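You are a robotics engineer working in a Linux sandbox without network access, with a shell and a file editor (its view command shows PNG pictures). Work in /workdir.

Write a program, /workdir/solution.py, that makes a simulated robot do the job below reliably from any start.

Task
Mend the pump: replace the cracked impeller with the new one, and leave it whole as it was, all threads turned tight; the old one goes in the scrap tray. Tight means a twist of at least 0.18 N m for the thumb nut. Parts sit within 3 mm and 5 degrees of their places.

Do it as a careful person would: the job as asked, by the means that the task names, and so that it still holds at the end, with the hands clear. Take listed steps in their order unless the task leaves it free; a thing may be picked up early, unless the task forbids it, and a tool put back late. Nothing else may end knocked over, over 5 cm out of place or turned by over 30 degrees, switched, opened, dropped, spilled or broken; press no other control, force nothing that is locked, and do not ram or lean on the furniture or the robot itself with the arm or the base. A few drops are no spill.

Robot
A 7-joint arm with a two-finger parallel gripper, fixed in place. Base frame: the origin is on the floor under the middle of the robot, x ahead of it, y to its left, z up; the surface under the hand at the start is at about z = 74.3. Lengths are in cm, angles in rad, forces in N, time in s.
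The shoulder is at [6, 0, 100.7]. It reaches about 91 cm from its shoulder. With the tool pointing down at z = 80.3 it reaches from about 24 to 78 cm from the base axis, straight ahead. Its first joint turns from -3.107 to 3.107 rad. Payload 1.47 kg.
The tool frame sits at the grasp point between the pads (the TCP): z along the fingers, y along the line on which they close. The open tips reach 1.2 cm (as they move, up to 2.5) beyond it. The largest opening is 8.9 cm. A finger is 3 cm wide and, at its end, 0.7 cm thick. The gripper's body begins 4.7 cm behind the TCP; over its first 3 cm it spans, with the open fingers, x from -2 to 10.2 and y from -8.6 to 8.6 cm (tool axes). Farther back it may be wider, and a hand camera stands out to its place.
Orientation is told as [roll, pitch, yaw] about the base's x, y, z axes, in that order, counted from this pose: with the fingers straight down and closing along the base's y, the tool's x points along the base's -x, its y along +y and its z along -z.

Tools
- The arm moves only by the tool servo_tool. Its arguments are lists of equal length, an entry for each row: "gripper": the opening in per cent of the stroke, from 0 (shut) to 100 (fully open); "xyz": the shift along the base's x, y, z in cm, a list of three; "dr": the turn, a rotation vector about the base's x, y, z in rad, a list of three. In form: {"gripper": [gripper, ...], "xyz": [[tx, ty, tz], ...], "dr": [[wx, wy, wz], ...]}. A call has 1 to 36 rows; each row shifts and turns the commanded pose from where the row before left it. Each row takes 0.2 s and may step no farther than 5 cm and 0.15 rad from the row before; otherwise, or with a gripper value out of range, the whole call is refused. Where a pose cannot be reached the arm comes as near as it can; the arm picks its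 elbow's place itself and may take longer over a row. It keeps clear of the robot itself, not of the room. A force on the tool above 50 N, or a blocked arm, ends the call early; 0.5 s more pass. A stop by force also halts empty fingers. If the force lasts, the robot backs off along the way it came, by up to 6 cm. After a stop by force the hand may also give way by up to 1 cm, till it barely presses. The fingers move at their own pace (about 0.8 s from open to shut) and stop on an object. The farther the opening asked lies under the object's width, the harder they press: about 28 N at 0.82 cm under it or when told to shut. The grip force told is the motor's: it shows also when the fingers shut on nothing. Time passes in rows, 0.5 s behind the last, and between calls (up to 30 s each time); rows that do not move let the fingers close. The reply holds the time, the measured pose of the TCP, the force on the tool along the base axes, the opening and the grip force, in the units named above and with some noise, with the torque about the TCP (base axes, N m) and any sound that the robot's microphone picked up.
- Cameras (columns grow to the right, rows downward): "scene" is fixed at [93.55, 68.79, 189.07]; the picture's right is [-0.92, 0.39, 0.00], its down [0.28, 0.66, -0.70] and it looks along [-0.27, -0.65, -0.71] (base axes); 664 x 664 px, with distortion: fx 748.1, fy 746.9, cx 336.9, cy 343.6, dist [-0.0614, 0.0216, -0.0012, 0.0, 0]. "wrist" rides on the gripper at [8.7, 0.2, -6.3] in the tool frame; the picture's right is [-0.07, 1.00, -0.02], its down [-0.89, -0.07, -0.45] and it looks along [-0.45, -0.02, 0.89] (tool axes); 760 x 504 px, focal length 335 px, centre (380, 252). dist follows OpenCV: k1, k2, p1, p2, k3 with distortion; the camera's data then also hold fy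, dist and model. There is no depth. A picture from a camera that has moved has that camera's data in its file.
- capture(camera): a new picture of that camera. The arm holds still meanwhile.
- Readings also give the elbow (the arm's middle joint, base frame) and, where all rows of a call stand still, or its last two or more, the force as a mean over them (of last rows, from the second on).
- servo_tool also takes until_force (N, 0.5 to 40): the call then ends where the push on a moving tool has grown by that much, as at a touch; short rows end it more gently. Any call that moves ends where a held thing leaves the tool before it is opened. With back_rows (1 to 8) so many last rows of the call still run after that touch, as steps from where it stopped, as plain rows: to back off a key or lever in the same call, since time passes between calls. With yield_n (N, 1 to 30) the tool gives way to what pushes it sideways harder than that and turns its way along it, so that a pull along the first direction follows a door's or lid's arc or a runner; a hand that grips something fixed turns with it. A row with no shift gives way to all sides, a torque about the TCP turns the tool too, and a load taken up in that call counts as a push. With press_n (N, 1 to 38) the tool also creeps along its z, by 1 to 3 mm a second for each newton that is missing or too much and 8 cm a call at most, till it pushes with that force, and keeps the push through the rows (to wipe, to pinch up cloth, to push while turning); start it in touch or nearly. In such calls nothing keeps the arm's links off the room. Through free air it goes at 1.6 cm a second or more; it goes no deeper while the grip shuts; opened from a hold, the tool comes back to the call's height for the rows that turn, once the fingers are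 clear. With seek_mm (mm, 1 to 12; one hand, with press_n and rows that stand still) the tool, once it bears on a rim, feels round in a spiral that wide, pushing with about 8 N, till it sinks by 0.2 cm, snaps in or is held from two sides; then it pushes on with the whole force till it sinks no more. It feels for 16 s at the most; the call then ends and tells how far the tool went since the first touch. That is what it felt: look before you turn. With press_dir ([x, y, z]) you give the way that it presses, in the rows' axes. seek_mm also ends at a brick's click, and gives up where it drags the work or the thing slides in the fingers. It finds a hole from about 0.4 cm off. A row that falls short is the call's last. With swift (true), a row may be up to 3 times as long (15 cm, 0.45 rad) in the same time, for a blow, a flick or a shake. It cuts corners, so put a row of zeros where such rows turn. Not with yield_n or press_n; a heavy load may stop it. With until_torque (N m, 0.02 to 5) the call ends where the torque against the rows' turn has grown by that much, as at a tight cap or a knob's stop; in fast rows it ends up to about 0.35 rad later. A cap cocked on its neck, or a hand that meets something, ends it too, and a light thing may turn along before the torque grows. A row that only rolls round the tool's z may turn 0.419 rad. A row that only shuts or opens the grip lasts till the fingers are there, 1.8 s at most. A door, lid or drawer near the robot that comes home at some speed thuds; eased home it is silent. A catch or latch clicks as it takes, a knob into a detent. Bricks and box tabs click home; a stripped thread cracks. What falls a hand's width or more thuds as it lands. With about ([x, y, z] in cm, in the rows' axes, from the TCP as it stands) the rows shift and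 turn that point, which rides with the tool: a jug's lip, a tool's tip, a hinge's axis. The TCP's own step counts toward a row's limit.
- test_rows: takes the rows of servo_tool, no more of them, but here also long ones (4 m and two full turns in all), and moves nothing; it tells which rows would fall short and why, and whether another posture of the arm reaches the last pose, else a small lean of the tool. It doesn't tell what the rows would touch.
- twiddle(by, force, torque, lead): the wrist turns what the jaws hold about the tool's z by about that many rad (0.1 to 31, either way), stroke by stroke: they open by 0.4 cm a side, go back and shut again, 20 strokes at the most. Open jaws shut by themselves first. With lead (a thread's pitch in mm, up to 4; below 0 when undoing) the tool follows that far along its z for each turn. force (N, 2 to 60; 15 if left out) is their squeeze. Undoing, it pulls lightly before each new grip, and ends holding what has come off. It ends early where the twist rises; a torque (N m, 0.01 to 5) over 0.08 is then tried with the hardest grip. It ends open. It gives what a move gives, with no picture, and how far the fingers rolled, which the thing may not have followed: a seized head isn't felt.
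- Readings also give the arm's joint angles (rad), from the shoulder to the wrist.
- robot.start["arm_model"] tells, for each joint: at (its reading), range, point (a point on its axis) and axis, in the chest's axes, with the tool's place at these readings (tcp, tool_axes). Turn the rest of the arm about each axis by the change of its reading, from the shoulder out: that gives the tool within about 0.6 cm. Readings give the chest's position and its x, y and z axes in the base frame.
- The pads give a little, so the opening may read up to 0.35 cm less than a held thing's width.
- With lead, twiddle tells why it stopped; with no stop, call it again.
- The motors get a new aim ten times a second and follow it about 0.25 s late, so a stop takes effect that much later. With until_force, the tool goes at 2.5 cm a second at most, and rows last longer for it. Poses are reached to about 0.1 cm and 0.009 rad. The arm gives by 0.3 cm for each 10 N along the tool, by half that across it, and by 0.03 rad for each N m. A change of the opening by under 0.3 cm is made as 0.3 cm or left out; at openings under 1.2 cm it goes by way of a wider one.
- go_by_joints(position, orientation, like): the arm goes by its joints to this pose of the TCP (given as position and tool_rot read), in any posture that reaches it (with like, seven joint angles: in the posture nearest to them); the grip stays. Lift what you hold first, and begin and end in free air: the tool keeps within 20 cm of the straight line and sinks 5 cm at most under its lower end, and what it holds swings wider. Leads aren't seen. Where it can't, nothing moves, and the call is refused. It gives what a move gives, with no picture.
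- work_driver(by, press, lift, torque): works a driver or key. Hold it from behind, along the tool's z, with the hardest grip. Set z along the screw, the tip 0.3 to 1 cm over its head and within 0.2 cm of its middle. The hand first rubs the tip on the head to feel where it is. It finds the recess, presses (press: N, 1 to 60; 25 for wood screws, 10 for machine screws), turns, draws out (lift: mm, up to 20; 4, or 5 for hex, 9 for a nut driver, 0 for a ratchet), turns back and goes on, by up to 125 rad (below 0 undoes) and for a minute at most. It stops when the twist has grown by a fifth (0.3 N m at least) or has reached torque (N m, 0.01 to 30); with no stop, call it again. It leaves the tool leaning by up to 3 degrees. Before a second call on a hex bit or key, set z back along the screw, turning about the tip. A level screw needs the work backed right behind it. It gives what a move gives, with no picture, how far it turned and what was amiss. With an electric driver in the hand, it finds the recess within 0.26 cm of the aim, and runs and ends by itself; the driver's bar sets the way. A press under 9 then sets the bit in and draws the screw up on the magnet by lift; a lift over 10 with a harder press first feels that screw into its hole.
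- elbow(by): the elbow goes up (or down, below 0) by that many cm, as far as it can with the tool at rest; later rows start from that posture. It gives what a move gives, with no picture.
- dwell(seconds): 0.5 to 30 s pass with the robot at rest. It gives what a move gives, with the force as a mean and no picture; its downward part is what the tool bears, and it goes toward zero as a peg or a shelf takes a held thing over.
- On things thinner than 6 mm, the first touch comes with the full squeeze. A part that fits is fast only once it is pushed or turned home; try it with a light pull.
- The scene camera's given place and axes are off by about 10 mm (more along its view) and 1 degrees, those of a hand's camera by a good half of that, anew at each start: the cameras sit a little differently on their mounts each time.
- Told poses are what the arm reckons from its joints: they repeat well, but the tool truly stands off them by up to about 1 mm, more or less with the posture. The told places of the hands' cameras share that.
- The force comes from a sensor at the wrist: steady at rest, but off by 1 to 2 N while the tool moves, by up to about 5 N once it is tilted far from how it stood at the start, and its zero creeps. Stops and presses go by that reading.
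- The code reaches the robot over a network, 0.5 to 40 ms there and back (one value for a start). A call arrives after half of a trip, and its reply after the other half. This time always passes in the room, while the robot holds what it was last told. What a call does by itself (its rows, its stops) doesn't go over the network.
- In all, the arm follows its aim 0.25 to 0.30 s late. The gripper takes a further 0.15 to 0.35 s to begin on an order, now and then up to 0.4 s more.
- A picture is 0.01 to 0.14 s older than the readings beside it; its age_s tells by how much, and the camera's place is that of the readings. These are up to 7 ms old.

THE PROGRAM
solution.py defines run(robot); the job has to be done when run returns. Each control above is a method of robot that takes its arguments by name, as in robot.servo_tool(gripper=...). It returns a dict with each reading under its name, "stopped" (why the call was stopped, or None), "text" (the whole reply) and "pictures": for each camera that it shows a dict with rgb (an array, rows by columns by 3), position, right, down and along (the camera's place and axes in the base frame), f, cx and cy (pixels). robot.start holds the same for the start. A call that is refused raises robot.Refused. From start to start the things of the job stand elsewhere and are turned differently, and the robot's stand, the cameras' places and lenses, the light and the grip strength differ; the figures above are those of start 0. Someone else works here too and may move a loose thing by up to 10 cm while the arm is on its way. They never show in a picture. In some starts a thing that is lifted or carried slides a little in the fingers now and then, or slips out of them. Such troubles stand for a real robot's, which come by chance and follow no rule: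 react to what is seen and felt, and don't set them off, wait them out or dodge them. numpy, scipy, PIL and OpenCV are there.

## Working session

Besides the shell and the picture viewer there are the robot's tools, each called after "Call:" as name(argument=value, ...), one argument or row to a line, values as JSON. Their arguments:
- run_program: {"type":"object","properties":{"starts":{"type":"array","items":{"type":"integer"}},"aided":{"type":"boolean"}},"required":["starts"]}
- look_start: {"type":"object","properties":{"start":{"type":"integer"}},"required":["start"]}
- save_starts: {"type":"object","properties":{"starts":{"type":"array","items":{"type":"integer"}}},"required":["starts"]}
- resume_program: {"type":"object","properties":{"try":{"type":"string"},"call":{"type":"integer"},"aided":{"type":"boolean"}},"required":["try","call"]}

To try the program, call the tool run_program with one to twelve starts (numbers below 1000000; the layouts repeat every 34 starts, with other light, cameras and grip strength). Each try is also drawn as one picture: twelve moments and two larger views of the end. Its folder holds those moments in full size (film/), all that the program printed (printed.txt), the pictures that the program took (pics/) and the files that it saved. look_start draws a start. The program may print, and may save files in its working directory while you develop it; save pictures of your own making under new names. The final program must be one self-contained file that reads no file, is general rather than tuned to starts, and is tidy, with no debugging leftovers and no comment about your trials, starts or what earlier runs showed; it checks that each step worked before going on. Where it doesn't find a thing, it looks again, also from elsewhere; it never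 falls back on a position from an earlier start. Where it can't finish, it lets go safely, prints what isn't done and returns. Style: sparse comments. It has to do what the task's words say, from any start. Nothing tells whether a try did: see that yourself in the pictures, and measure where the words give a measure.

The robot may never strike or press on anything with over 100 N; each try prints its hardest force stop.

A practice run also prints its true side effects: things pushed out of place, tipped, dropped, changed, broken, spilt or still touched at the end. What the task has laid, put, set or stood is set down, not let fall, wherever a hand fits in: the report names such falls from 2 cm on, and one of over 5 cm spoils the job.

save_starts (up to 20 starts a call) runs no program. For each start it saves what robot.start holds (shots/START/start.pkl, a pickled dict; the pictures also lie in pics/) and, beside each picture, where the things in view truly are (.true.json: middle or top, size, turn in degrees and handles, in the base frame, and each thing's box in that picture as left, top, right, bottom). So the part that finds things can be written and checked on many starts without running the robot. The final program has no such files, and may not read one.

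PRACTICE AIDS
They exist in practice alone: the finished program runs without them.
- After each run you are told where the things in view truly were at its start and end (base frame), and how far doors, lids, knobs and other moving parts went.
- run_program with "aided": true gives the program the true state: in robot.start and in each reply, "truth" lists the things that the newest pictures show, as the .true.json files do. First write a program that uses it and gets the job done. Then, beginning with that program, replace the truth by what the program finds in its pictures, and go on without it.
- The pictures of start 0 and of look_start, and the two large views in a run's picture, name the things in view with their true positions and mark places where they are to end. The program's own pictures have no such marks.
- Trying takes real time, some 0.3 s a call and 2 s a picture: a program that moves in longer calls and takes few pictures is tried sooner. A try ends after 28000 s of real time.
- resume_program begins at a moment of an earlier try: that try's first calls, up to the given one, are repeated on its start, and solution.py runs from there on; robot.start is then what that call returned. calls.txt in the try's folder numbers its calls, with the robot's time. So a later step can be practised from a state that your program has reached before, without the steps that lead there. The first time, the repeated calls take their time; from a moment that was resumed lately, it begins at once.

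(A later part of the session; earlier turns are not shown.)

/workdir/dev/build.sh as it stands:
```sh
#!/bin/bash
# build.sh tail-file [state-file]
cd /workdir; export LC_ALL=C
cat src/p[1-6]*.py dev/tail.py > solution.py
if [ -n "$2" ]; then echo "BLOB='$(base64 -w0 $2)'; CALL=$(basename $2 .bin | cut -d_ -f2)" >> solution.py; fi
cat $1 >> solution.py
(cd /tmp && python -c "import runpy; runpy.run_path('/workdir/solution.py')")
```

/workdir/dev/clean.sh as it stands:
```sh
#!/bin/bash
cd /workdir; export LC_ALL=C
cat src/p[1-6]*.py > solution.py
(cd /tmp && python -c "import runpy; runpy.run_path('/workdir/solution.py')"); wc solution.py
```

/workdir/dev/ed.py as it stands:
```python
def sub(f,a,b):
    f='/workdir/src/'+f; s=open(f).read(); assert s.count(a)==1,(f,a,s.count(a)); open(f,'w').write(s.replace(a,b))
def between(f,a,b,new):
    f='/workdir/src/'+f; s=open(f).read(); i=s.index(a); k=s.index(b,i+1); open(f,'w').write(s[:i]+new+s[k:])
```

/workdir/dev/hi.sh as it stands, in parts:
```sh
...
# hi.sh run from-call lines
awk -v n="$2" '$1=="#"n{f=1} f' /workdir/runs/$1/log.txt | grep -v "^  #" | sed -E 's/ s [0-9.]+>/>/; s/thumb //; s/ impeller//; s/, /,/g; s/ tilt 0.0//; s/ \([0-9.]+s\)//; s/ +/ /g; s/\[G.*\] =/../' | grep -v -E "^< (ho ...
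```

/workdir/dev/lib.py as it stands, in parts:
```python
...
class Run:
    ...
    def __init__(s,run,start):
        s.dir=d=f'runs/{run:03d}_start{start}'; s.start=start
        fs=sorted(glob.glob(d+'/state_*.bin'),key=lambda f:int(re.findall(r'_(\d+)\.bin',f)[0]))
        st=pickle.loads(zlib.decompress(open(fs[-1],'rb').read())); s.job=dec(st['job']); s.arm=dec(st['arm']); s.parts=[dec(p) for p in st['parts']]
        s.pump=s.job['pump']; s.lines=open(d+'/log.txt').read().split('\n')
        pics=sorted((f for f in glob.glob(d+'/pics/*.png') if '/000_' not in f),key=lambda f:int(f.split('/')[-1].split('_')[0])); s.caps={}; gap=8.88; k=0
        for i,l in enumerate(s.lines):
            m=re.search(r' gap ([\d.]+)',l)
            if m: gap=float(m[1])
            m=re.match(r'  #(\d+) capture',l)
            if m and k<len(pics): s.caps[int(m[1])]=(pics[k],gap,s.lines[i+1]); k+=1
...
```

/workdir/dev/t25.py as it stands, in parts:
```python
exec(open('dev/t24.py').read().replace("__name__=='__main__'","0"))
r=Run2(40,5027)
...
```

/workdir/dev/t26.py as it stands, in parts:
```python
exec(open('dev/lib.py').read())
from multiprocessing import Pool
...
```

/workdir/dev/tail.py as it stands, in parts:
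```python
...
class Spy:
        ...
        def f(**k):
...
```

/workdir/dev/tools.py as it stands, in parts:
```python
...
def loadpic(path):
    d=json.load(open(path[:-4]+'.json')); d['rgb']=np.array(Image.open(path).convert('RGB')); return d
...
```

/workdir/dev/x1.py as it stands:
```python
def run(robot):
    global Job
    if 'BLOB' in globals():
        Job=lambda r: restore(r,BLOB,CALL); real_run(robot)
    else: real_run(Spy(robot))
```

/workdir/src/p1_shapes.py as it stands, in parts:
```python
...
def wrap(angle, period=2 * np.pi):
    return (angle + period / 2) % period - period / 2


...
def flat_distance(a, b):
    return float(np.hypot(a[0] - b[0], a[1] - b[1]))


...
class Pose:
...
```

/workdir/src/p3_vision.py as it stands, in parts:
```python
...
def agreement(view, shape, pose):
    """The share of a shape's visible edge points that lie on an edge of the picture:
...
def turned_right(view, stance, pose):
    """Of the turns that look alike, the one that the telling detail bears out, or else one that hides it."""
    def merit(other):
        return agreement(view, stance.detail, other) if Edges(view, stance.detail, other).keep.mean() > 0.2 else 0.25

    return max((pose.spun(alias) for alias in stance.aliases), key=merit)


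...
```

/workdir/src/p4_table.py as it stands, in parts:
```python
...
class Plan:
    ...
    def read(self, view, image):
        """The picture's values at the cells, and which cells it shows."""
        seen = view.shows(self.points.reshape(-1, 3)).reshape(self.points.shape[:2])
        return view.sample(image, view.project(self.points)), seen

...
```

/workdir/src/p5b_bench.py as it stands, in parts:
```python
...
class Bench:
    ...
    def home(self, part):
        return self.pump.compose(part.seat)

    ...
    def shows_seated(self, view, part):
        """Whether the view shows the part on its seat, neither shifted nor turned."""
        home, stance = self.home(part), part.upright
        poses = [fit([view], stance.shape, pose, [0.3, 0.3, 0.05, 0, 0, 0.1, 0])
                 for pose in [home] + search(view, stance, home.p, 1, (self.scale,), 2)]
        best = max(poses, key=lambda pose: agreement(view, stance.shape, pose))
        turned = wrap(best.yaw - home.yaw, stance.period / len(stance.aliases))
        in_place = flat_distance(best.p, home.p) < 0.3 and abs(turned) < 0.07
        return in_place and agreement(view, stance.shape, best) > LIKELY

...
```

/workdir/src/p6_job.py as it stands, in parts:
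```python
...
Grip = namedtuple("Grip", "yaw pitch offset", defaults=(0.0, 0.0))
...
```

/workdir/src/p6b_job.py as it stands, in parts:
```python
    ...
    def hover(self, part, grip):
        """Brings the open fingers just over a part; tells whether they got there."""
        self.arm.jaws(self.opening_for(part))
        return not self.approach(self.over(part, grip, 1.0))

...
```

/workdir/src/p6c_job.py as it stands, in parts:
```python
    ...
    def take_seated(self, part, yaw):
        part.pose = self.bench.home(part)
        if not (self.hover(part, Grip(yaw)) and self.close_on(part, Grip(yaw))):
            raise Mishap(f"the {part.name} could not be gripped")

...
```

Call:
resume_program(
  try="039_start5027",
  call=413,
)

```text
start 5027: the program ran to its end; ended at 1079 s after 211 calls; force stops 0; side effects: none; picture: runs/041_start5027/film.png
truly, at the start (base frame, cm): new impeller middle [23.3, -46.1, 75.4], turned 104.0 degrees; pump housing middle [51.0, -37.0, 88.8], turned -131.0 degrees; pump strainer middle [52.8, -38.5, 90.7], turned -131.0 degrees; thumb nut middle [57.2, -33.4, 90.6], turned -131.0 degrees; thumb nut middle [48.3, -43.6, 90.6], turned -131.0 degrees; sump scrap top [38.5, -58.7, 74.4], turned -154.0 degrees
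truly, at the end (base frame, cm): pump housing middle [50.9, -37.0, 88.8], turned -131.0 degrees; pump strainer middle [52.7, -38.5, 90.7], turned -131.0 degrees; thumb nut middle [57.2, -33.4, 90.7], turned -92.0 degrees; thumb nut middle [48.3, -43.6, 90.7], turned -90.0 degrees; cracked impeller middle [38.4, -58.6, 75.8], turned -131.0 degrees; sump scrap top [38.5, -58.7, 74.4], turned -154.0 degrees; scrap tray middle [38.5, -58.7, 75.3], turned -154.0 degrees; leaflet middle [84.0, -34.8, 86.6], turned -114.0 degrees
seated? False
The pump is mended, and the cracked impeller is in the scrap tray.
```

```bash
cd /workdir && grep -v "^  #" runs/041_start5027/log.txt | sed -E 's/ s [0-9.]+>/>/' | grep -v "= True *$" | head -28 | cut -c1-120; cat > dev/t24.py <<'E'
exec(open('dev/lib.py').read())
def cleanpics(d):
    d='runs/'+d
    pics=sorted((f for f in glob.glob(d+'/pics/*.png') if '/000_' not in f),key=lambda f:int(f.split('/')[-1].split('_')[0]))
    calls=[int(l.split()[0]) for l in open(d+'/calls.txt') if 'capture' in l]
    return dict(zip(calls,pics))
if __name__=='__main__':
    P=cleanpics(sys.argv[1]); ns=[int(a) for a in sys.argv[2:]]
    ims=[cv2.putText(cv2.resize(loadpic(P[n])['rgb'],(456,302),interpolation=cv2.INTER_AREA),str(n),(5,20),0,0.7,(255,0,255),2) for n in ns]
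    Image.fromarray(np.vstack([np.hstack(ims[i:i+4]) for i in range(0,len(ims),4)])).save('v/ins.png')
E
python dev/t24.py 039_start5031 408 422 424 426 428 430 436 440 445 450 459 466
```

```text
seated strainer 0.42 [-0.05 -0.05  0.06] -0.1
< shows_seated  strainer = False  
seated strainer 0.45 [-0.05 -0.05  0.05] -0.3
< shows_seated  strainer = False  
seated strainer 0.44 [-0.02 -0.11  0.08] -0.6
< shows_seated  strainer = False  
=== STEP 8 fit the strainer @ 363
> come_over strainer [] @ 363
> locate strainer @ 363
< seek  strainer True [st0.00] = 0.68 st0.00 <[52.69, -38.58, 89.39] yaw 61.5 tilt 0.2>  
< choose_grip strainer [] = G(-2.07,0.00,0.00)  
< seek  strainer = 0.63 st0.00 <[52.71, -38.58, 89.4] yaw 61.3 tilt 0.5>  
> unseat strainer @ 370
> insert strainer @ 378
< check_grip strainer = True (1.2s) <[0.07, -0.01, -3.14] yaw 11.9 tilt 0.0>
< check_grip strainer = True (1.1s) <[0.08, -0.0, -3.15] yaw 12.1 tilt 0.0>
> press_home strainer 8 @ 390
seated strainer 0.69 [-0.01 -0.08  0.04] 0.1
=== STEP 9 screw on the first thumb nut @ 401
> come_over thumb nutA [] @ 401
> locate thumb nutA @ 401
< seek  thumb nutA True [st0.00] = 0.89 st0.00 <[59.79, -15.3, 74.08] yaw 0.0 tilt 0.0>  
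< choose_grip thumb nutA [] = G(-2.29,0.00,0.00)  
< seek  thumb nutA = 0.70 st0.00 <[59.77, -15.36, 74.09] yaw 0.0 tilt 0.0> (1.4s) 
< can_turn thumb nutA = False  
> start_nut thumb nutA @ 416
< check_grip thumb nutA = True  <[0.01, -0.01, -2.77] yaw 0.0 tilt 0.6>
> run_down thumb nutA @ 429
```

View /workdir/v/ins.png

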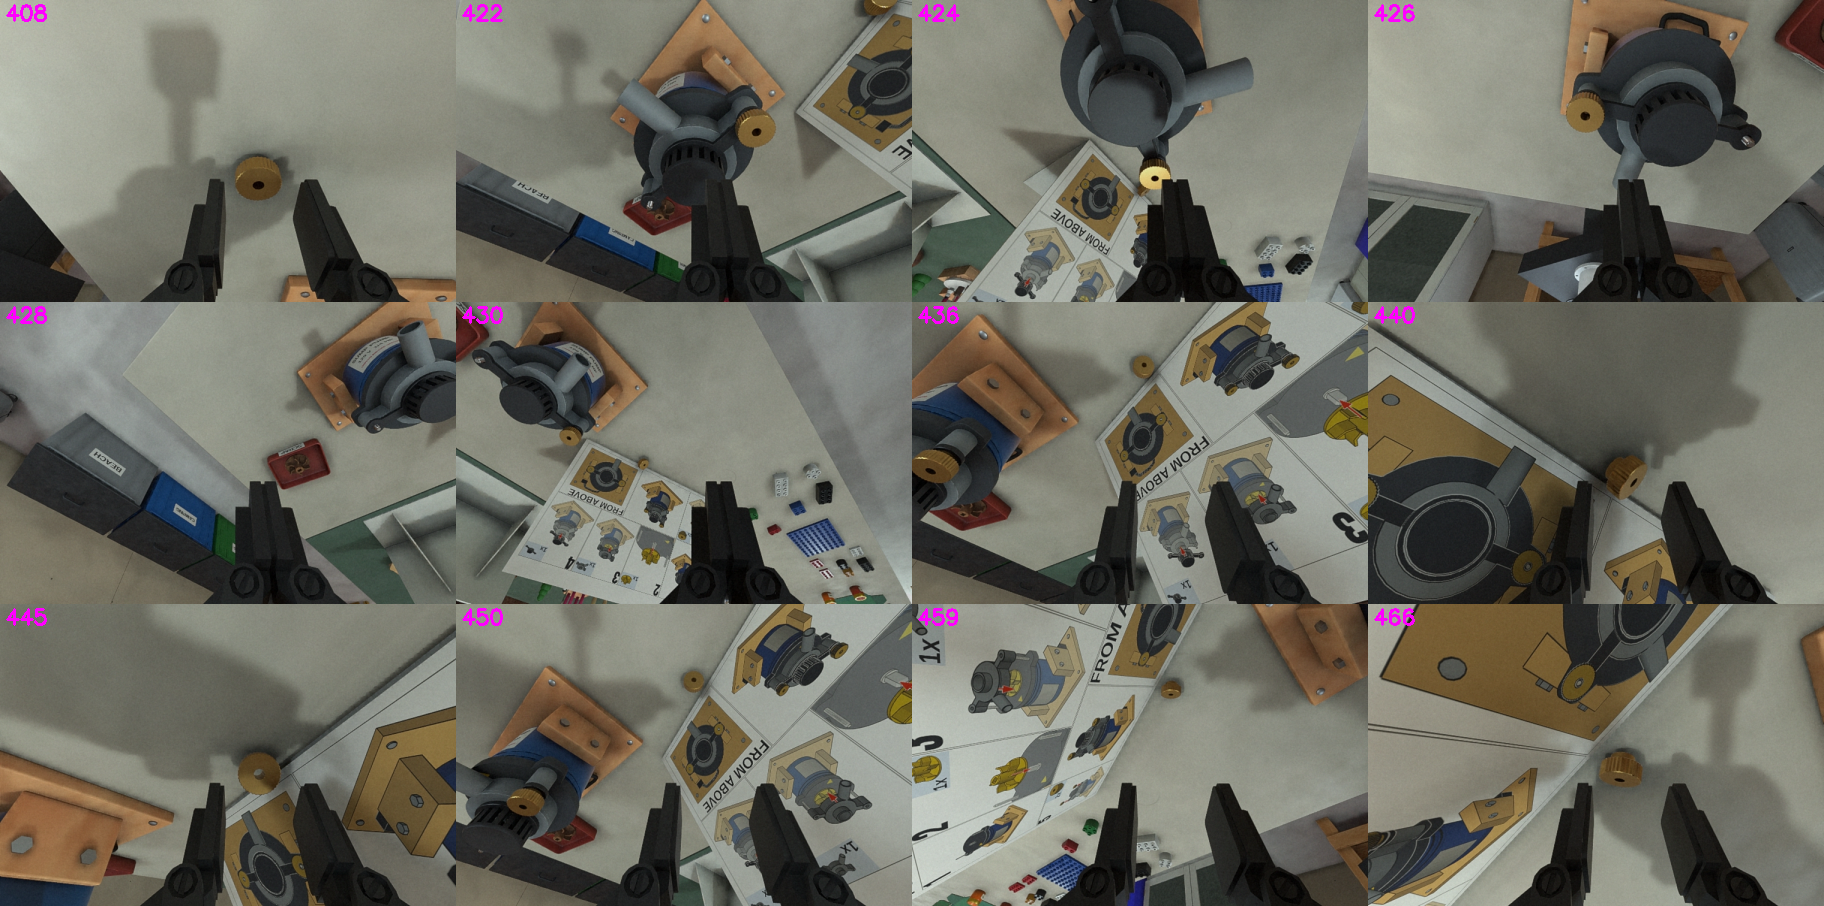

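```bash
cd /workdir && cat > /tmp/e.py <<'E'
exec(open('/workdir/dev/ed.py').read())
sub('p5b_bench.py','''        best = max(poses, key=lambda pose: agreement(view, stance.shape, pose))
        turned = wrap(best.yaw - home.yaw, stance.period / len(stance.aliases))
        in_place = flat_distance(best.p, home.p) < 0.3 and abs(turned) < 0.07
''','''        best = turned_right(view, stance, max(poses, key=lambda pose: agreement(view, stance.shape, pose)))
        in_place = flat_distance(best.p, home.p) < 0.3 and abs(wrap(best.yaw - home.yaw, stance.period)) < 0.08
''')
sub('p6c_job.py','''        part.pose = self.bench.home(part)
        if not (self.hover(part, Grip(yaw)) and''','''        part.pose = Pose(self.bench.home(part).p, part.pose.yaw, self.scale)
        if not (self.hover(part, Grip(yaw)) and''')
E
python /tmp/e.py; dev/build.sh dev/x1.py
```

```text
(no output)
```

Call:
run_program(
  starts=[6000,6003,6006,6009,6012,6015,6018,6021,6024,6027,6030,6033],
)

```text
start 6000: the program ran to its end; ended at 963 s after 530 calls; force stops 0; side effects: none; picture: runs/042_start6000/film.png
truly, at the start (base frame, cm): new impeller middle [48.2, -30.5, 75.8], turned -129.0 degrees; pump housing middle [62.3, -25.1, 89.4], turned -122.0 degrees; pump strainer middle [64.3, -26.4, 91.3], turned -122.0 degrees; thumb nut middle [67.9, -20.6, 91.2], turned -122.0 degrees; thumb nut middle [60.7, -32.1, 91.2], turned -122.0 degrees; sump scrap top [61.4, -49.9, 74.8], turned 129.0 degrees
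truly, at the end (base frame, cm): pump housing middle [62.3, -25.2, 89.4], turned -122.0 degrees; pump strainer middle [64.3, -26.4, 91.3], turned -122.0 degrees; thumb nut middle [67.9, -20.6, 91.2], turned 62.0 degrees; thumb nut middle [60.7, -32.1, 91.2], turned 62.0 degrees; cracked impeller middle [61.2, -49.9, 76.2], turned -90.0 degrees; sump scrap top [61.4, -49.9, 74.8], turned 129.0 degrees; scrap tray middle [61.4, -49.9, 75.6], turned 129.0 degrees; leaflet middle [94.2, -14.3, 87.3], turned -123.0 degrees
The pump is mended, and the cracked impeller is in the scrap tray.

start 6003: the program ran to its end; ended at 904 s after 502 calls; force stops 0; side effects: none; picture: runs/042_start6003/film.png
truly, at the start (base frame, cm): new impeller middle [30.7, -38.9, 74.5], turned 128.0 degrees; pump housing middle [41.9, -41.2, 87.4], turned -137.0 degrees; pump strainer middle [43.4, -42.8, 89.2], turned -137.0 degrees; thumb nut middle [48.2, -38.4, 89.2], turned -137.0 degrees; thumb nut middle [38.6, -47.2, 89.2], turned -137.0 degrees; sump scrap top [32.1, -62.4, 73.5], turned -53.0 degrees
truly, at the end (base frame, cm): pump housing middle [42.0, -41.2, 87.4], turned -137.0 degrees; pump strainer middle [43.5, -42.8, 89.2], turned -137.0 degrees; thumb nut middle [48.2, -38.4, 89.2], turned 167.0 degrees; thumb nut middle [38.6, -47.2, 89.2], turned -179.0 degrees; cracked impeller middle [32.0, -62.7, 74.8], turned -167.0 degrees; sump scrap top [32.1, -62.4, 73.5], turned -53.0 degrees; scrap tray middle [32.1, -62.4, 74.4], turned -53.0 degrees; leaflet middle [71.6, -47.7, 86.1], turned -125.0 degrees
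The pump is mended, and the cracked impeller is in the scrap tray.

start 6006: the program ran to its end; ended at 949 s after 513 calls; force stops 0; side effects: none; picture: runs/042_start6006/film.png
truly, at the start (base frame, cm): new impeller middle [19.6, -52.3, 75.8], turned -34.0 degrees; pump housing middle [45.1, -43.1, 89.0], turned -145.0 degrees; pump strainer middle [46.4, -45.0, 90.9], turned -145.0 degrees; thumb nut middle [51.9, -41.2, 90.8], turned -145.0 degrees; thumb nut middle [41.0, -48.8, 90.8], turned -145.0 degrees
truly, at the end (base frame, cm): pump housing middle [45.1, -43.1, 89.0], turned -145.0 degrees; pump strainer middle [46.4, -45.0, 90.9], turned -145.0 degrees; thumb nut middle [51.9, -41.2, 90.8], turned -63.0 degrees; thumb nut middle [41.0, -48.8, 90.8], turned -57.0 degrees; cracked impeller middle [37.0, -63.8, 76.1], turned -175.0 degrees; sump scrap top [37.0, -63.9, 74.8], turned -133.0 degrees; scrap tray middle [37.0, -63.9, 75.6], turned -133.0 degrees
The pump is mended, and the cracked impeller is in the scrap tray.

start 6009: the program ran to its end; ended at 1049 s after 587 calls; force stops 0; side effects: none; picture: runs/042_start6009/film.png
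truly, at the start (base frame, cm): new impeller middle [43.5, -49.8, 74.4], turned -6.0 degrees; pump housing middle [57.0, -31.9, 86.2], turned -128.0 degrees; pump strainer middle [58.6, -33.2, 87.9], turned -128.0 degrees; thumb nut middle [62.2, -28.5, 87.8], turned -128.0 degrees; thumb nut middle [55.0, -37.9, 87.8], turned -128.0 degrees
truly, at the end (base frame, cm): pump housing middle [56.9, -31.9, 86.2], turned -128.0 degrees; pump strainer middle [58.5, -33.1, 87.9], turned -128.0 degrees; thumb nut middle [62.2, -28.5, 87.8], turned -18.0 degrees; thumb nut middle [55.0, -37.9, 87.8], turned -3.0 degrees; cracked impeller middle [54.7, -58.7, 74.8], turned -95.0 degrees; sump scrap top [54.9, -58.9, 73.6], turned -114.0 degrees; scrap tray middle [54.9, -58.9, 74.4], turned -114.0 degrees
#295 step 7 the housing slipped from the fingers
The pump is mended, and the cracked impeller is in the scrap tray.

start 6012: the program ran to its end; ended at 851 s after 464 calls; force stops 0; side effects: none; picture: runs/042_start6012/film.png
truly, at the start (base frame, cm): new impeller middle [22.4, -38.6, 75.5], turned 128.0 degrees; pump housing middle [41.3, -44.8, 88.7], turned -140.0 degrees; pump strainer middle [42.8, -46.6, 90.6], turned -140.0 degrees; thumb nut middle [47.9, -42.3, 90.5], turned -140.0 degrees; thumb nut middle [37.8, -50.8, 90.5], turned -140.0 degrees; sump scrap top [29.8, -63.3, 74.6], turned -138.0 degrees
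truly, at the end (base frame, cm): pump housing middle [41.3, -44.8, 88.7], turned -140.0 degrees; pump strainer middle [42.8, -46.5, 90.6], turned -140.0 degrees; thumb nut middle [47.9, -42.3, 90.5], turned -69.0 degrees; thumb nut middle [37.8, -50.8, 90.5], turned -68.0 degrees; cracked impeller middle [29.8, -63.4, 75.9], turned -50.0 degrees; sump scrap top [29.8, -63.3, 74.6], turned -138.0 degrees; scrap tray middle [29.8, -63.3, 75.4], turned -138.0 degrees; leaflet middle [74.8, -54.1, 87.1], turned -133.0 degrees
The pump is mended, and the cracked impeller is in the scrap tray.

start 6015: the program ran to its end; ended at 914 s after 492 calls; force stops 0; side effects: none; picture: runs/042_start6015/film.png
truly, at the start (base frame, cm): new impeller middle [12.9, -46.2, 75.4], turned -106.0 degrees; pump housing middle [35.0, -50.4, 88.5], turned -150.0 degrees; pump strainer middle [36.2, -52.4, 90.4], turned -150.0 degrees; thumb nut middle [41.9, -49.0, 90.4], turned -150.0 degrees; thumb nut middle [30.5, -55.7, 90.4], turned -150.0 degrees; sump scrap top [17.9, -61.6, 74.4], turned 139.0 degrees
truly, at the end (base frame, cm): pump housing middle [35.0, -50.3, 88.6], turned -149.0 degrees; pump strainer middle [36.3, -52.3, 90.4], turned -149.0 degrees; thumb nut middle [41.9, -49.0, 90.4], turned -36.0 degrees; thumb nut middle [30.5, -55.7, 90.4], turned -37.0 degrees; cracked impeller middle [18.0, -61.7, 75.7], turned 151.0 degrees; sump scrap top [17.9, -61.6, 74.4], turned 139.0 degrees; scrap tray middle [17.9, -61.6, 75.2], turned 139.0 degrees
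The pump is mended, and the cracked impeller is in the scrap tray.

start 6018: the program ran to its end; ended at 1079 s after 565 calls; force stops 0; side effects: none; picture: runs/042_start6018/film.png
truly, at the start (base frame, cm): new impeller middle [24.9, -33.9, 75.6], turned 53.0 degrees; pump housing middle [58.3, -28.2, 89.0], turned -133.0 degrees; pump strainer middle [60.0, -29.8, 90.9], turned -133.0 degrees; thumb nut middle [64.7, -24.9, 90.9], turned -133.0 degrees; thumb nut middle [55.4, -34.6, 90.9], turned -133.0 degrees; sump scrap top [41.4, -40.6, 74.7], turned -129.0 degrees
truly, at the end (base frame, cm): pump housing middle [58.4, -28.2, 89.0], turned -133.0 degrees; pump strainer middle [60.1, -29.8, 90.9], turned -133.0 degrees; thumb nut middle [64.7, -24.9, 90.9], turned 52.0 degrees; thumb nut middle [55.4, -34.6, 90.9], turned -65.0 degrees; cracked impeller middle [41.5, -40.5, 76.0], turned -103.0 degrees; sump scrap top [41.4, -40.6, 74.7], turned -129.0 degrees; scrap tray middle [41.4, -40.6, 75.5], turned -129.0 degrees
#79 step 1 the thumb nut slipped from the fingers
The pump is mended, and the cracked impeller is in the scrap tray.

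start 6021: the program ran to its end; ended at 952 s after 540 calls; force stops 0; side effects: none; picture: runs/042_start6021/film.png
truly, at the start (base frame, cm): new impeller middle [12.1, -43.9, 74.4], turned -79.0 degrees; pump housing middle [41.2, -42.1, 87.1], turned -146.0 degrees; pump strainer middle [42.4, -43.9, 88.8], turned -146.0 degrees; thumb nut middle [47.7, -40.4, 88.8], turned -146.0 degrees; thumb nut middle [37.1, -47.5, 88.8], turned -146.0 degrees; sump scrap top [24.7, -56.8, 73.5], turned -168.0 degrees; scrap tray middle [24.7, -56.8, 74.4], turned -168.0 degrees
truly, at the end (base frame, cm): pump housing middle [41.1, -42.1, 87.1], turned -146.0 degrees; pump strainer middle [42.4, -43.9, 88.8], turned -146.0 degrees; thumb nut middle [47.7, -40.4, 88.8], turned 151.0 degrees; thumb nut middle [37.1, -47.5, 88.8], turned 156.0 degrees; cracked impeller middle [24.7, -56.8, 74.8], turned -117.0 degrees; sump scrap top [24.7, -56.8, 73.5], turned -168.0 degrees; scrap tray middle [24.7, -56.8, 74.4], turned -168.0 degrees
The pump is mended, and the cracked impeller is in the scrap tray.

start 6024: the program ran to its end; ended at 895 s after 491 calls; force stops 0; side effects: none; picture: runs/042_start6024/film.png
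truly, at the start (base frame, cm): new impeller middle [40.7, -32.2, 76.3], turned 99.0 degrees; pump housing middle [53.2, -25.4, 88.9], turned -120.0 degrees; pump strainer middle [55.2, -26.5, 90.7], turned -120.0 degrees; thumb nut middle [58.4, -21.0, 90.7], turned -120.0 degrees; thumb nut middle [51.9, -32.0, 90.7], turned -120.0 degrees; sump scrap top [50.5, -46.5, 75.4], turned -138.0 degrees
truly, at the end (base frame, cm): pump housing middle [53.3, -25.4, 88.9], turned -120.0 degrees; pump strainer middle [55.1, -26.5, 90.7], turned -120.0 degrees; thumb nut middle [58.4, -21.0, 90.7], turned 22.0 degrees; thumb nut middle [51.9, -32.0, 90.7], turned 26.0 degrees; cracked impeller middle [50.4, -46.5, 76.6], turned -90.0 degrees; sump scrap top [50.5, -46.5, 75.4], turned -138.0 degrees; scrap tray middle [50.5, -46.5, 76.2], turned -138.0 degrees; leaflet middle [86.7, -24.5, 87.9], turned -111.0 degrees
The pump is mended, and the cracked impeller is in the scrap tray.

start 6027: the program ran to its end; ended at 1035 s after 546 calls; force stops 0; side effects: none; picture: runs/042_start6027/film.png
truly, at the start (base frame, cm): new impeller middle [26.2, -23.0, 75.6], turned 137.0 degrees; pump housing middle [44.4, -31.5, 88.3], turned -130.0 degrees; pump strainer middle [46.1, -32.9, 90.1], turned -130.0 degrees; thumb nut middle [50.2, -28.0, 90.0], turned -130.0 degrees; thumb nut middle [42.1, -37.8, 90.0], turned -130.0 degrees; sump scrap top [32.2, -50.7, 74.7], turned 33.0 degrees
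truly, at the end (base frame, cm): pump housing middle [44.5, -31.5, 88.3], turned -130.0 degrees; pump strainer middle [46.0, -32.8, 90.1], turned -130.0 degrees; thumb nut middle [50.2, -28.0, 90.0], turned 32.0 degrees; thumb nut middle [42.1, -37.8, 90.0], turned 30.0 degrees; cracked impeller middle [32.2, -50.7, 76.0], turned -160.0 degrees; sump scrap top [32.2, -50.7, 74.7], turned 33.0 degrees; scrap tray middle [32.2, -50.7, 75.6], turned 33.0 degrees; leaflet middle [75.0, -34.7, 87.6], turned -135.0 degrees
The pump is mended, and the cracked impeller is in the scrap tray.

start 6030: the program ran to its end; ended at 992 s after 522 calls; force stops 0; side effects: none; picture: runs/042_start6030/film.png
truly, at the start (base frame, cm): new impeller middle [10.2, -40.3, 74.4], turned -124.0 degrees; pump housing middle [30.3, -48.1, 88.1], turned -150.0 degrees; pump strainer middle [31.5, -50.2, 90.1], turned -150.0 degrees; thumb nut middle [37.4, -46.7, 90.0], turned -150.0 degrees; thumb nut middle [25.5, -53.6, 90.0], turned -150.0 degrees; sump scrap top [17.0, -62.9, 73.4], turned 126.0 degrees
truly, at the end (base frame, cm): pump housing middle [30.2, -48.1, 88.1], turned -150.0 degrees; pump strainer middle [31.5, -50.2, 90.1], turned -150.0 degrees; thumb nut middle [37.4, -46.7, 90.0], turned -20.0 degrees; thumb nut middle [25.5, -53.6, 90.0], turned -15.0 degrees; cracked impeller middle [16.8, -63.0, 74.8], turned -30.0 degrees; sump scrap top [17.0, -62.9, 73.4], turned 126.0 degrees; scrap tray middle [17.0, -62.9, 74.3], turned 126.0 degrees
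#422 step 10 the thumb nut slipped from the fingers
The pump is mended, and the cracked impeller is in the scrap tray.

start 6033: the program ran to its end; ended at 1108 s after 609 calls; force stops 0; side effects: none; picture: runs/042_start6033/film.png
truly, at the start (base frame, cm): new impeller middle [44.5, -25.8, 74.8], turned 10.0 degrees; pump housing middle [60.6, -29.7, 87.9], turned -128.0 degrees; pump strainer middle [62.4, -31.1, 89.7], turned -128.0 degrees; thumb nut middle [66.4, -25.9, 89.6], turned -128.0 degrees; thumb nut middle [58.4, -36.3, 89.6], turned -128.0 degrees; sump scrap top [59.2, -54.1, 73.9], turned -163.0 degrees
truly, at the end (base frame, cm): pump housing middle [60.6, -29.6, 87.9], turned -128.0 degrees; pump strainer middle [62.4, -31.0, 89.7], turned -128.0 degrees; thumb nut middle [66.4, -25.9, 89.6], turned 59.0 degrees; thumb nut middle [58.4, -36.3, 89.6], turned 58.0 degrees; cracked impeller middle [59.0, -53.8, 75.2], turned -17.0 degrees; sump scrap top [59.2, -54.1, 73.9], turned -163.0 degrees; scrap tray middle [59.2, -54.1, 74.8], turned -163.0 degrees; leaflet middle [86.9, -32.1, 85.9], turned -130.0 degrees
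#214 step 4 the housing slipped from the fingers
#283 step 6 the new impeller slipped from the fingers
#403 step 8 the strainer slipped from the fingers
The pump is mended, and the cracked impeller is in the scrap tray.
```

```bash
cd /workdir && grep -h "^seated" runs/042_*/log.txt | sort | sed -E 's/seated //; s/ +/ /g' | paste - - - | column -t -s$'\t'; grep -h "shows_seated" runs/042_*/log.txt | sed 's/(.*//' | sort | uniq -c; python dev/audit.py '042_*' | cut -c1-170
```

```text
     12 < shows_seated  housing = True  
     12 < shows_seated  new impeller = True  
     12 < shows_seated  strainer = True  
042:6000 pics 0 un 88 ins 111 ph 22211 st 11 rd 77 tg 3/0 3/0 F 12 20 g28
042:6003 pics 0 un 77 ins 111 ph 22211 st 11 rd 56 tg 3/0 3/0 F 8 20 g28
042:6006 pics 0 un 88 ins 111 ph 22211 st 11 rd 77 tg 3/0 3/0 F 16 12 g28
042:6009 pics 0 un 88 ins 1-121 ph 22211 st 11 rd 77 tg 3/0 3/0 F 12 14 g28
042:6012 pics 0 un 66 ins 111 ph 22211 st 11 rd 55 tg 3/0 3/0 F 10 13 g28
042:6015 pics 0 un 77 ins 111 ph 22211 st 11 rd 66 tg 3/0 3/0 F 19 9 g28
042:6018 pics 0 un 77 ins 111 ph 22211 st 11 rd 66 tg 3/0 3/0 F 16 12 g28
042:6021 pics 0 un 88 ins 111 ph 22211 st 11 rd 76 tg 3/0 3/0 F 13 12 g28
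042:6024 pics 0 un 77 ins 111 ph 22211 st 11 rd 66 tg 3/0 3/0 F 18 12 g28
042:6027 pics 0 un 99 ins 111 ph 22211 st 11 rd 88 tg 3/0 3/0 F 12 9 g28
042:6030 pics 0 un 88 ins 111 ph 22211 st 11 rd 77 tg 3/0 3/0 F 20 21 g28
042:6033 pics 0 un 99 ins -111-11 ph 22211 st 11 rd 88 tg 3/0 3/0 F 17 1 15 g28bash: column: command not found
```

```bash
cd /workdir && grep -h "^seated" runs/042_*/log.txt | sort | sed -E 's/seated //; s/ +/ /g' | paste - - -
```

```text
housing 0.71 [-0.03 0.08 0.03] 0.2	housing 0.72 [ 0.01 -0.01 -0. ] -0.0	housing 0.75 [-0.06 0.02 0.03] 0.0
housing 0.75 [-0.1 0.1 -0.03] 0.0	housing 0.76 [ 0.05 0.02 -0. ] 0.2	housing 0.76 [-0. 0.03 0.04] 0.0
housing 0.76 [-0.08 0.03 0.04] 0.0	housing 0.77 [ 0.08 -0.01 0.02] 0.0	housing 0.78 [ 0.02 -0.05 -0.05] 0.3
housing 0.78 [ 0.06 -0.03 0.02] -0.0	housing 0.80 [ 0.02 -0.06 -0.02] 0.2	housing 0.80 [ 0.05 0.01 -0. ] 0.0
new impeller 0.72 [-0.01 0.02 0.03] 1.2	new impeller 0.74 [-0.04 -0.01 0.04] -0.2	new impeller 0.75 [0.02 0. 0.03] 0.2
new impeller 0.76 [-0.05 0.01 0.04] 0.1	new impeller 0.78 [-0.03 0.02 0.06] -0.5	new impeller 0.79 [0.02 0. 0.06] -0.4
new impeller 0.80 [-0.01 -0.02 -0.01] -0.3	new impeller 0.81 [0.01 0.01 0.02] 1.0	new impeller 0.83 [-0. 0.02 -0.02] -1.7
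new impeller 0.85 [ 0. 0.05 -0.03] -0.2	new impeller 0.85 [-0.02 -0.05 0.01] -0.1	new impeller 0.87 [0.02 0.05 0.01] -0.8
strainer 0.63 [-0.05 0.04 0.03] 0.1	strainer 0.65 [ 0. -0.01 -0. ] -0.0	strainer 0.65 [-0.02 -0.01 -0.04] -0.1
strainer 0.65 [-0.06 0.03 -0.01] 0.2	strainer 0.68 [-0.03 0. 0.03] 0.2	strainer 0.69 [ 0.02 0.13 -0.02] 0.2
strainer 0.70 [0.03 0.05 0.03] -0.1	strainer 0.72 [ 0.04 -0.02 0.02] -0.0	strainer 0.72 [-0.02 -0.06 -0. ] 0.1
strainer 0.73 [ 0.01 -0.02 -0. ] 0.1	strainer 0.73 [-0. 0.03 0.01] 0.1	strainer 0.74 [-0.02 0.04 0.05] 0.3
```

```bash
cd /workdir && dev/clean.sh && awk 'length>120' solution.py | wc -l; grep -n -E "DBG|open\(|truth|BLOB|Spy" solution.py; cp solution.py /tmp/final_v2.py; cp solution.py dev/final_v2.py
```

```text
 1803  9504 83504 solution.py
0
```

Call:
run_program(
  starts=[7001,7004,7007,7010,7013,7016,7019,7022,7025,7028,7031,7033],
)

```text
start 7001: the program ran to its end; ended at 902 s after 498 calls; force stops 0; side effects: none; picture: runs/043_start7001/film.png
truly, at the start (base frame, cm): new impeller middle [12.9, -46.2, 75.4], turned -106.0 degrees; pump housing middle [35.0, -50.4, 88.5], turned -150.0 degrees; pump strainer middle [36.2, -52.4, 90.4], turned -150.0 degrees; thumb nut middle [41.9, -49.0, 90.4], turned -150.0 degrees; thumb nut middle [30.5, -55.7, 90.4], turned -150.0 degrees; sump scrap top [17.9, -61.6, 74.4], turned 139.0 degrees
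truly, at the end (base frame, cm): pump housing middle [35.1, -50.4, 88.6], turned -150.0 degrees; pump strainer middle [36.3, -52.4, 90.4], turned -150.0 degrees; thumb nut middle [41.9, -49.0, 90.4], turned -34.0 degrees; thumb nut middle [30.5, -55.7, 90.4], turned -32.0 degrees; cracked impeller middle [17.7, -61.7, 75.7], turned 145.0 degrees; sump scrap top [17.9, -61.6, 74.4], turned 139.0 degrees; scrap tray middle [17.9, -61.6, 75.2], turned 139.0 degrees
The pump is mended, and the cracked impeller is in the scrap tray.

start 7004: the program ran to its end; ended at 946 s after 514 calls; force stops 0; side effects: none; picture: runs/043_start7004/film.png
truly, at the start (base frame, cm): new impeller middle [24.9, -33.9, 75.6], turned 53.0 degrees; pump housing middle [58.3, -28.2, 89.0], turned -133.0 degrees; pump strainer middle [60.0, -29.8, 90.9], turned -133.0 degrees; thumb nut middle [64.7, -24.9, 90.9], turned -133.0 degrees; thumb nut middle [55.4, -34.6, 90.9], turned -133.0 degrees; sump scrap top [41.4, -40.6, 74.7], turned -129.0 degrees
truly, at the end (base frame, cm): pump housing middle [58.3, -28.1, 89.0], turned -133.0 degrees; pump strainer middle [60.1, -29.7, 90.9], turned -133.0 degrees; thumb nut middle [64.7, -24.9, 90.9], turned -52.0 degrees; thumb nut middle [55.4, -34.6, 90.9], turned -57.0 degrees; cracked impeller middle [41.4, -40.6, 76.0], turned -103.0 degrees; sump scrap top [41.4, -40.6, 74.7], turned -129.0 degrees; scrap tray middle [41.4, -40.6, 75.5], turned -129.0 degrees
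The pump is mended, and the cracked impeller is in the scrap tray.

start 7007: the program ran to its end; ended at 1021 s after 528 calls; force stops 0; side effects: none; picture: runs/043_start7007/film.png
truly, at the start (base frame, cm): new impeller middle [12.2, -43.9, 74.4], turned -79.0 degrees; pump housing middle [41.2, -42.1, 87.1], turned -146.0 degrees; pump strainer middle [42.4, -43.9, 88.8], turned -146.0 degrees; thumb nut middle [47.7, -40.4, 88.8], turned -146.0 degrees; thumb nut middle [37.1, -47.5, 88.8], turned -146.0 degrees; sump scrap top [24.7, -56.7, 73.5], turned -168.0 degrees; scrap tray middle [24.7, -56.7, 74.4], turned -168.0 degrees
truly, at the end (base frame, cm): pump housing middle [41.1, -42.1, 87.1], turned -146.0 degrees; pump strainer middle [42.3, -44.0, 88.8], turned -147.0 degrees; thumb nut middle [47.7, -40.4, 88.8], turned 156.0 degrees; thumb nut middle [37.1, -47.5, 88.8], turned 163.0 degrees; cracked impeller middle [24.7, -56.7, 74.8], turned -111.0 degrees; sump scrap top [24.7, -56.7, 73.5], turned -168.0 degrees; scrap tray middle [24.7, -56.7, 74.4], turned -168.0 degrees
The pump is mended, and the cracked impeller is in the scrap tray.

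start 7010: the program ran to its end; ended at 904 s after 487 calls; force stops 0; side effects: none; picture: runs/043_start7010/film.png
truly, at the start (base frame, cm): new impeller middle [40.7, -32.2, 76.3], turned 99.0 degrees; pump housing middle [53.2, -25.4, 88.9], turned -120.0 degrees; pump strainer middle [55.2, -26.5, 90.7], turned -120.0 degrees; thumb nut middle [58.4, -21.0, 90.7], turned -120.0 degrees; thumb nut middle [51.9, -32.0, 90.7], turned -120.0 degrees; sump scrap top [50.5, -46.5, 75.4], turned -138.0 degrees
truly, at the end (base frame, cm): pump housing middle [53.2, -25.3, 88.9], turned -120.0 degrees; pump strainer middle [55.1, -26.4, 90.7], turned -120.0 degrees; thumb nut middle [58.4, -21.0, 90.7], turned 25.0 degrees; thumb nut middle [51.9, -32.0, 90.7], turned 30.0 degrees; cracked impeller middle [50.6, -46.5, 76.6], turned -79.0 degrees; sump scrap top [50.5, -46.5, 75.4], turned -138.0 degrees; scrap tray middle [50.5, -46.5, 76.2], turned -138.0 degrees; leaflet middle [86.7, -24.5, 87.9], turned -111.0 degrees
The pump is mended, and the cracked impeller is in the scrap tray.

start 7013: the program ran to its end; ended at 1003 s after 532 calls; force stops 0; side effects: none; picture: runs/043_start7013/film.png
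truly, at the start (base frame, cm): new impeller middle [26.2, -23.0, 75.6], turned 137.0 degrees; pump housing middle [44.4, -31.5, 88.3], turned -130.0 degrees; pump strainer middle [46.1, -32.9, 90.1], turned -130.0 degrees; thumb nut middle [50.2, -28.0, 90.0], turned -130.0 degrees; thumb nut middle [42.1, -37.8, 90.0], turned -130.0 degrees; sump scrap top [32.2, -50.7, 74.7], turned 33.0 degrees; scrap tray middle [32.2, -50.7, 75.6], turned 33.0 degrees
truly, at the end (base frame, cm): pump housing middle [44.5, -31.5, 88.3], turned -130.0 degrees; pump strainer middle [46.1, -32.9, 90.1], turned -130.0 degrees; thumb nut middle [50.2, -28.0, 90.0], turned 5.0 degrees; thumb nut middle [42.1, -37.8, 90.0], turned 15.0 degrees; cracked impeller middle [32.2, -50.7, 76.0], turned -155.0 degrees; sump scrap top [32.2, -50.7, 74.7], turned 33.0 degrees; scrap tray middle [32.2, -50.7, 75.6], turned 33.0 degrees; leaflet middle [75.0, -34.7, 87.6], turned -135.0 degrees
The pump is mended, and the cracked impeller is in the scrap tray.

start 7016: the program ran to its end; ended at 985 s after 516 calls; force stops 0; side effects: none; picture: runs/043_start7016/film.png
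truly, at the start (base frame, cm): new impeller middle [10.2, -40.3, 74.4], turned -124.0 degrees; pump housing middle [30.3, -48.1, 88.1], turned -150.0 degrees; pump strainer middle [31.5, -50.2, 90.1], turned -150.0 degrees; thumb nut middle [37.4, -46.7, 90.0], turned -150.0 degrees; thumb nut middle [25.5, -53.6, 90.0], turned -150.0 degrees; sump scrap top [17.0, -62.9, 73.4], turned 126.0 degrees; scrap tray middle [17.0, -62.9, 74.3], turned 126.0 degrees
truly, at the end (base frame, cm): pump housing middle [30.3, -48.2, 88.1], turned -150.0 degrees; pump strainer middle [31.5, -50.1, 90.1], turned -150.0 degrees; thumb nut middle [37.4, -46.7, 90.0], turned -18.0 degrees; thumb nut middle [25.5, -53.6, 90.0], turned -11.0 degrees; cracked impeller middle [16.8, -63.0, 74.8], turned -120.0 degrees; sump scrap top [17.0, -62.9, 73.4], turned 126.0 degrees; scrap tray middle [17.0, -62.9, 74.3], turned 126.0 degrees
The pump is mended, and the cracked impeller is in the scrap tray.

start 7019: the program ran to its end; ended at 1205 s after 454 calls; force stops 0; side effects: none; picture: runs/043_start7019/film.png
truly, at the start (base frame, cm): new impeller middle [44.5, -25.8, 74.8], turned 10.0 degrees; pump housing middle [60.6, -29.7, 87.9], turned -128.0 degrees; pump strainer middle [62.4, -31.1, 89.7], turned -128.0 degrees; thumb nut middle [66.4, -25.9, 89.6], turned -128.0 degrees; thumb nut middle [58.4, -36.3, 89.6], turned -128.0 degrees; sump scrap top [59.2, -54.1, 73.9], turned -163.0 degrees
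truly, at the end (base frame, cm): new impeller middle [44.5, -25.8, 74.8], turned 10.0 degrees; pump housing middle [60.6, -29.7, 87.9], turned -128.0 degrees; pump strainer middle [55.0, -8.6, 76.3], turned -142.0 degrees; thumb nut middle [64.1, -9.5, 74.3], turned 54.0 degrees; thumb nut middle [67.8, -4.8, 74.3], turned 67.0 degrees; cracked impeller middle [62.4, -31.1, 87.5], turned -128.0 degrees; sump scrap top [59.2, -54.1, 73.9], turned -163.0 degrees; leaflet middle [86.9, -32.1, 85.9], turned -130.0 degrees; scrap tray middle [59.2, -54.1, 74.8], turned -163.0 degrees
Stopped: the hand can't get at the strainer. Not done: take off the strainer; take off the housing; put the cracked impeller in the tray; fit the new impeller; fit the housing; fit the strainer; screw on the first thumb nut; screw on the second thumb nut; tighten the first thumb nut; tighten the second thumb nut.

start 7022: the program ran to its end; ended at 970 s after 518 calls; force stops 0; side effects: none; picture: runs/043_start7022/film.png
truly, at the start (base frame, cm): new impeller middle [31.3, -29.4, 74.9], turned -97.0 degrees; pump housing middle [48.2, -38.3, 88.4], turned -136.0 degrees; pump strainer middle [49.8, -40.0, 90.3], turned -136.0 degrees; thumb nut middle [54.7, -35.3, 90.2], turned -136.0 degrees; thumb nut middle [45.0, -44.8, 90.2], turned -136.0 degrees; sump scrap top [35.1, -58.0, 73.9], turned -130.0 degrees
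truly, at the end (base frame, cm): pump housing middle [48.2, -38.4, 88.4], turned -136.0 degrees; pump strainer middle [49.9, -40.1, 90.3], turned -136.0 degrees; thumb nut middle [54.7, -35.3, 90.2], turned -100.0 degrees; thumb nut middle [45.0, -44.8, 90.2], turned -102.0 degrees; cracked impeller middle [34.6, -57.2, 75.2], turned -166.0 degrees; sump scrap top [35.1, -58.0, 73.9], turned -130.0 degrees; scrap tray middle [35.1, -58.0, 74.7], turned -130.0 degrees
The pump is mended, and the cracked impeller is in the scrap tray.

start 7025: the program ran to its end; ended at 864 s after 472 calls; force stops 0; side effects: none; picture: runs/043_start7025/film.png
truly, at the start (base frame, cm): new impeller middle [43.9, -30.5, 75.6], turned -61.0 degrees; pump housing middle [59.9, -26.3, 88.5], turned -130.0 degrees; pump strainer middle [61.6, -27.8, 90.4], turned -130.0 degrees; thumb nut middle [65.7, -22.8, 90.3], turned -130.0 degrees; thumb nut middle [57.5, -32.8, 90.3], turned -130.0 degrees; sump scrap top [51.0, -43.6, 74.7], turned -132.0 degrees
truly, at the end (base frame, cm): pump housing middle [59.9, -26.4, 88.5], turned -129.0 degrees; pump strainer middle [61.6, -27.8, 90.4], turned -129.0 degrees; thumb nut middle [65.7, -22.8, 90.3], turned -91.0 degrees; thumb nut middle [57.5, -32.8, 90.3], turned -87.0 degrees; cracked impeller middle [51.0, -43.7, 76.0], turned -10.0 degrees; sump scrap top [51.0, -43.6, 74.7], turned -132.0 degrees; scrap tray middle [51.0, -43.6, 75.6], turned -132.0 degrees; leaflet middle [90.8, -25.0, 86.6], turned -115.0 degrees
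The pump is mended, and the cracked impeller is in the scrap tray.

start 7028: the program ran to its end; ended at 1049 s after 570 calls; force stops 0; side effects: none; picture: runs/043_start7028/film.png
truly, at the start (base frame, cm): new impeller middle [15.5, -53.5, 74.3], turned 76.0 degrees; pump housing middle [44.4, -52.4, 86.1], turned -148.0 degrees; pump strainer middle [45.5, -54.2, 87.8], turned -148.0 degrees; thumb nut middle [50.6, -51.0, 87.8], turned -148.0 degrees; thumb nut middle [40.5, -57.4, 87.8], turned -148.0 degrees; sump scrap top [29.6, -65.7, 73.4], turned -115.0 degrees
truly, at the end (base frame, cm): pump housing middle [44.4, -52.5, 86.1], turned -148.0 degrees; pump strainer middle [45.5, -54.2, 87.8], turned -148.0 degrees; thumb nut middle [50.6, -51.0, 87.8], turned 66.0 degrees; thumb nut middle [40.5, -57.4, 87.8], turned 50.0 degrees; cracked impeller middle [29.5, -65.7, 74.7], turned 152.0 degrees; sump scrap top [29.6, -65.7, 73.4], turned -115.0 degrees; scrap tray middle [29.6, -65.7, 74.3], turned -115.0 degrees; leaflet middle [77.6, -57.8, 86.3], turned -155.0 degrees
The pump is mended, and the cracked impeller is in the scrap tray.

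start 7031: the program ran to its end; ended at 957 s after 514 calls; force stops 0; side effects: none; picture: runs/043_start7031/film.png
truly, at the start (base frame, cm): new impeller middle [32.9, -25.4, 75.1], turned -168.0 degrees; pump housing middle [48.6, -35.8, 87.3], turned -136.0 degrees; pump strainer middle [50.1, -37.4, 89.0], turned -136.0 degrees; thumb nut middle [54.4, -33.1, 89.0], turned -136.0 degrees; thumb nut middle [45.7, -41.6, 89.0], turned -136.0 degrees; sump scrap top [25.6, -48.7, 74.3], turned -172.0 degrees; scrap tray middle [25.6, -48.7, 75.1], turned -172.0 degrees
truly, at the end (base frame, cm): pump housing middle [48.6, -35.9, 87.3], turned -136.0 degrees; pump strainer middle [50.1, -37.4, 89.0], turned -136.0 degrees; thumb nut middle [54.4, -33.1, 89.0], turned -80.0 degrees; thumb nut middle [45.7, -41.6, 89.0], turned -47.0 degrees; cracked impeller middle [25.7, -48.8, 75.5], turned -106.0 degrees; sump scrap top [25.6, -48.7, 74.3], turned -172.0 degrees; scrap tray middle [25.6, -48.7, 75.1], turned -172.0 degrees; leaflet middle [81.8, -41.9, 86.2], turned -149.0 degrees
The pump is mended, and the cracked impeller is in the scrap tray.

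start 7033: the program ran to its end; ended at 973 s after 521 calls; force stops 0; side effects: none; picture: runs/043_start7033/film.png
truly, at the start (base frame, cm): new impeller middle [23.3, -46.1, 75.4], turned 104.0 degrees; pump housing middle [51.0, -37.0, 88.8], turned -131.0 degrees; pump strainer middle [52.8, -38.5, 90.7], turned -131.0 degrees; thumb nut middle [57.2, -33.4, 90.6], turned -131.0 degrees; thumb nut middle [48.3, -43.6, 90.6], turned -131.0 degrees; sump scrap top [38.5, -58.7, 74.4], turned -154.0 degrees
truly, at the end (base frame, cm): pump housing middle [51.0, -37.0, 88.8], turned -132.0 degrees; pump strainer middle [52.7, -38.5, 90.7], turned -132.0 degrees; thumb nut middle [57.2, -33.4, 90.7], turned -91.0 degrees; thumb nut middle [48.3, -43.6, 90.7], turned -95.0 degrees; cracked impeller middle [38.5, -58.6, 75.8], turned -132.0 degrees; sump scrap top [38.5, -58.7, 74.4], turned -154.0 degrees; scrap tray middle [38.5, -58.7, 75.3], turned -154.0 degrees; leaflet middle [84.0, -34.8, 86.6], turned -114.0 degrees
The pump is mended, and the cracked impeller is in the scrap tray.
```

```bash
cd /workdir && grep dwell runs/043_*/calls.txt; grep capture runs/043_start7019/calls.txt | awk '{printf "%s ",$1}'; python dev/t24.py 043_start7019 $(awk '/dwell/{f=1} f&&/capture/{print $1}' runs/043_start7019/calls.txt | head -8)
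```

```text
runs/043_start7007/calls.txt:166 354.8 s dwell
runs/043_start7007/calls.txt:429 813.1 s dwell
runs/043_start7013/calls.txt:182 368.9 s dwell
runs/043_start7019/calls.txt:187 359.1 s dwell
runs/043_start7028/calls.txt:398 681.1 s dwell
2 4 6 8 10 12 14 16 93 167 185 190 192 194 196 198 200 202 204 206 208 212 215 217 219 221 223 225 227 229 231 233 237 240 242 244 246 248 250 252 254 256 258 262 265 267 269 271 273 275 277 279 281 283 287 290 292 294 296 298 300 302 304 306 308 312 315 317 319 321 323 325 327 329 331 333 337 340 342 344 346 348 350 352 354 356 358 362 365 367 369 371 373 375 377 379 381 383 387 390 392 394 396 398 400 402 404 406 408 410 412 414 416 418 420 422 424 426 428 432 435 437 439 441 443 445 447 449 451 453 
```

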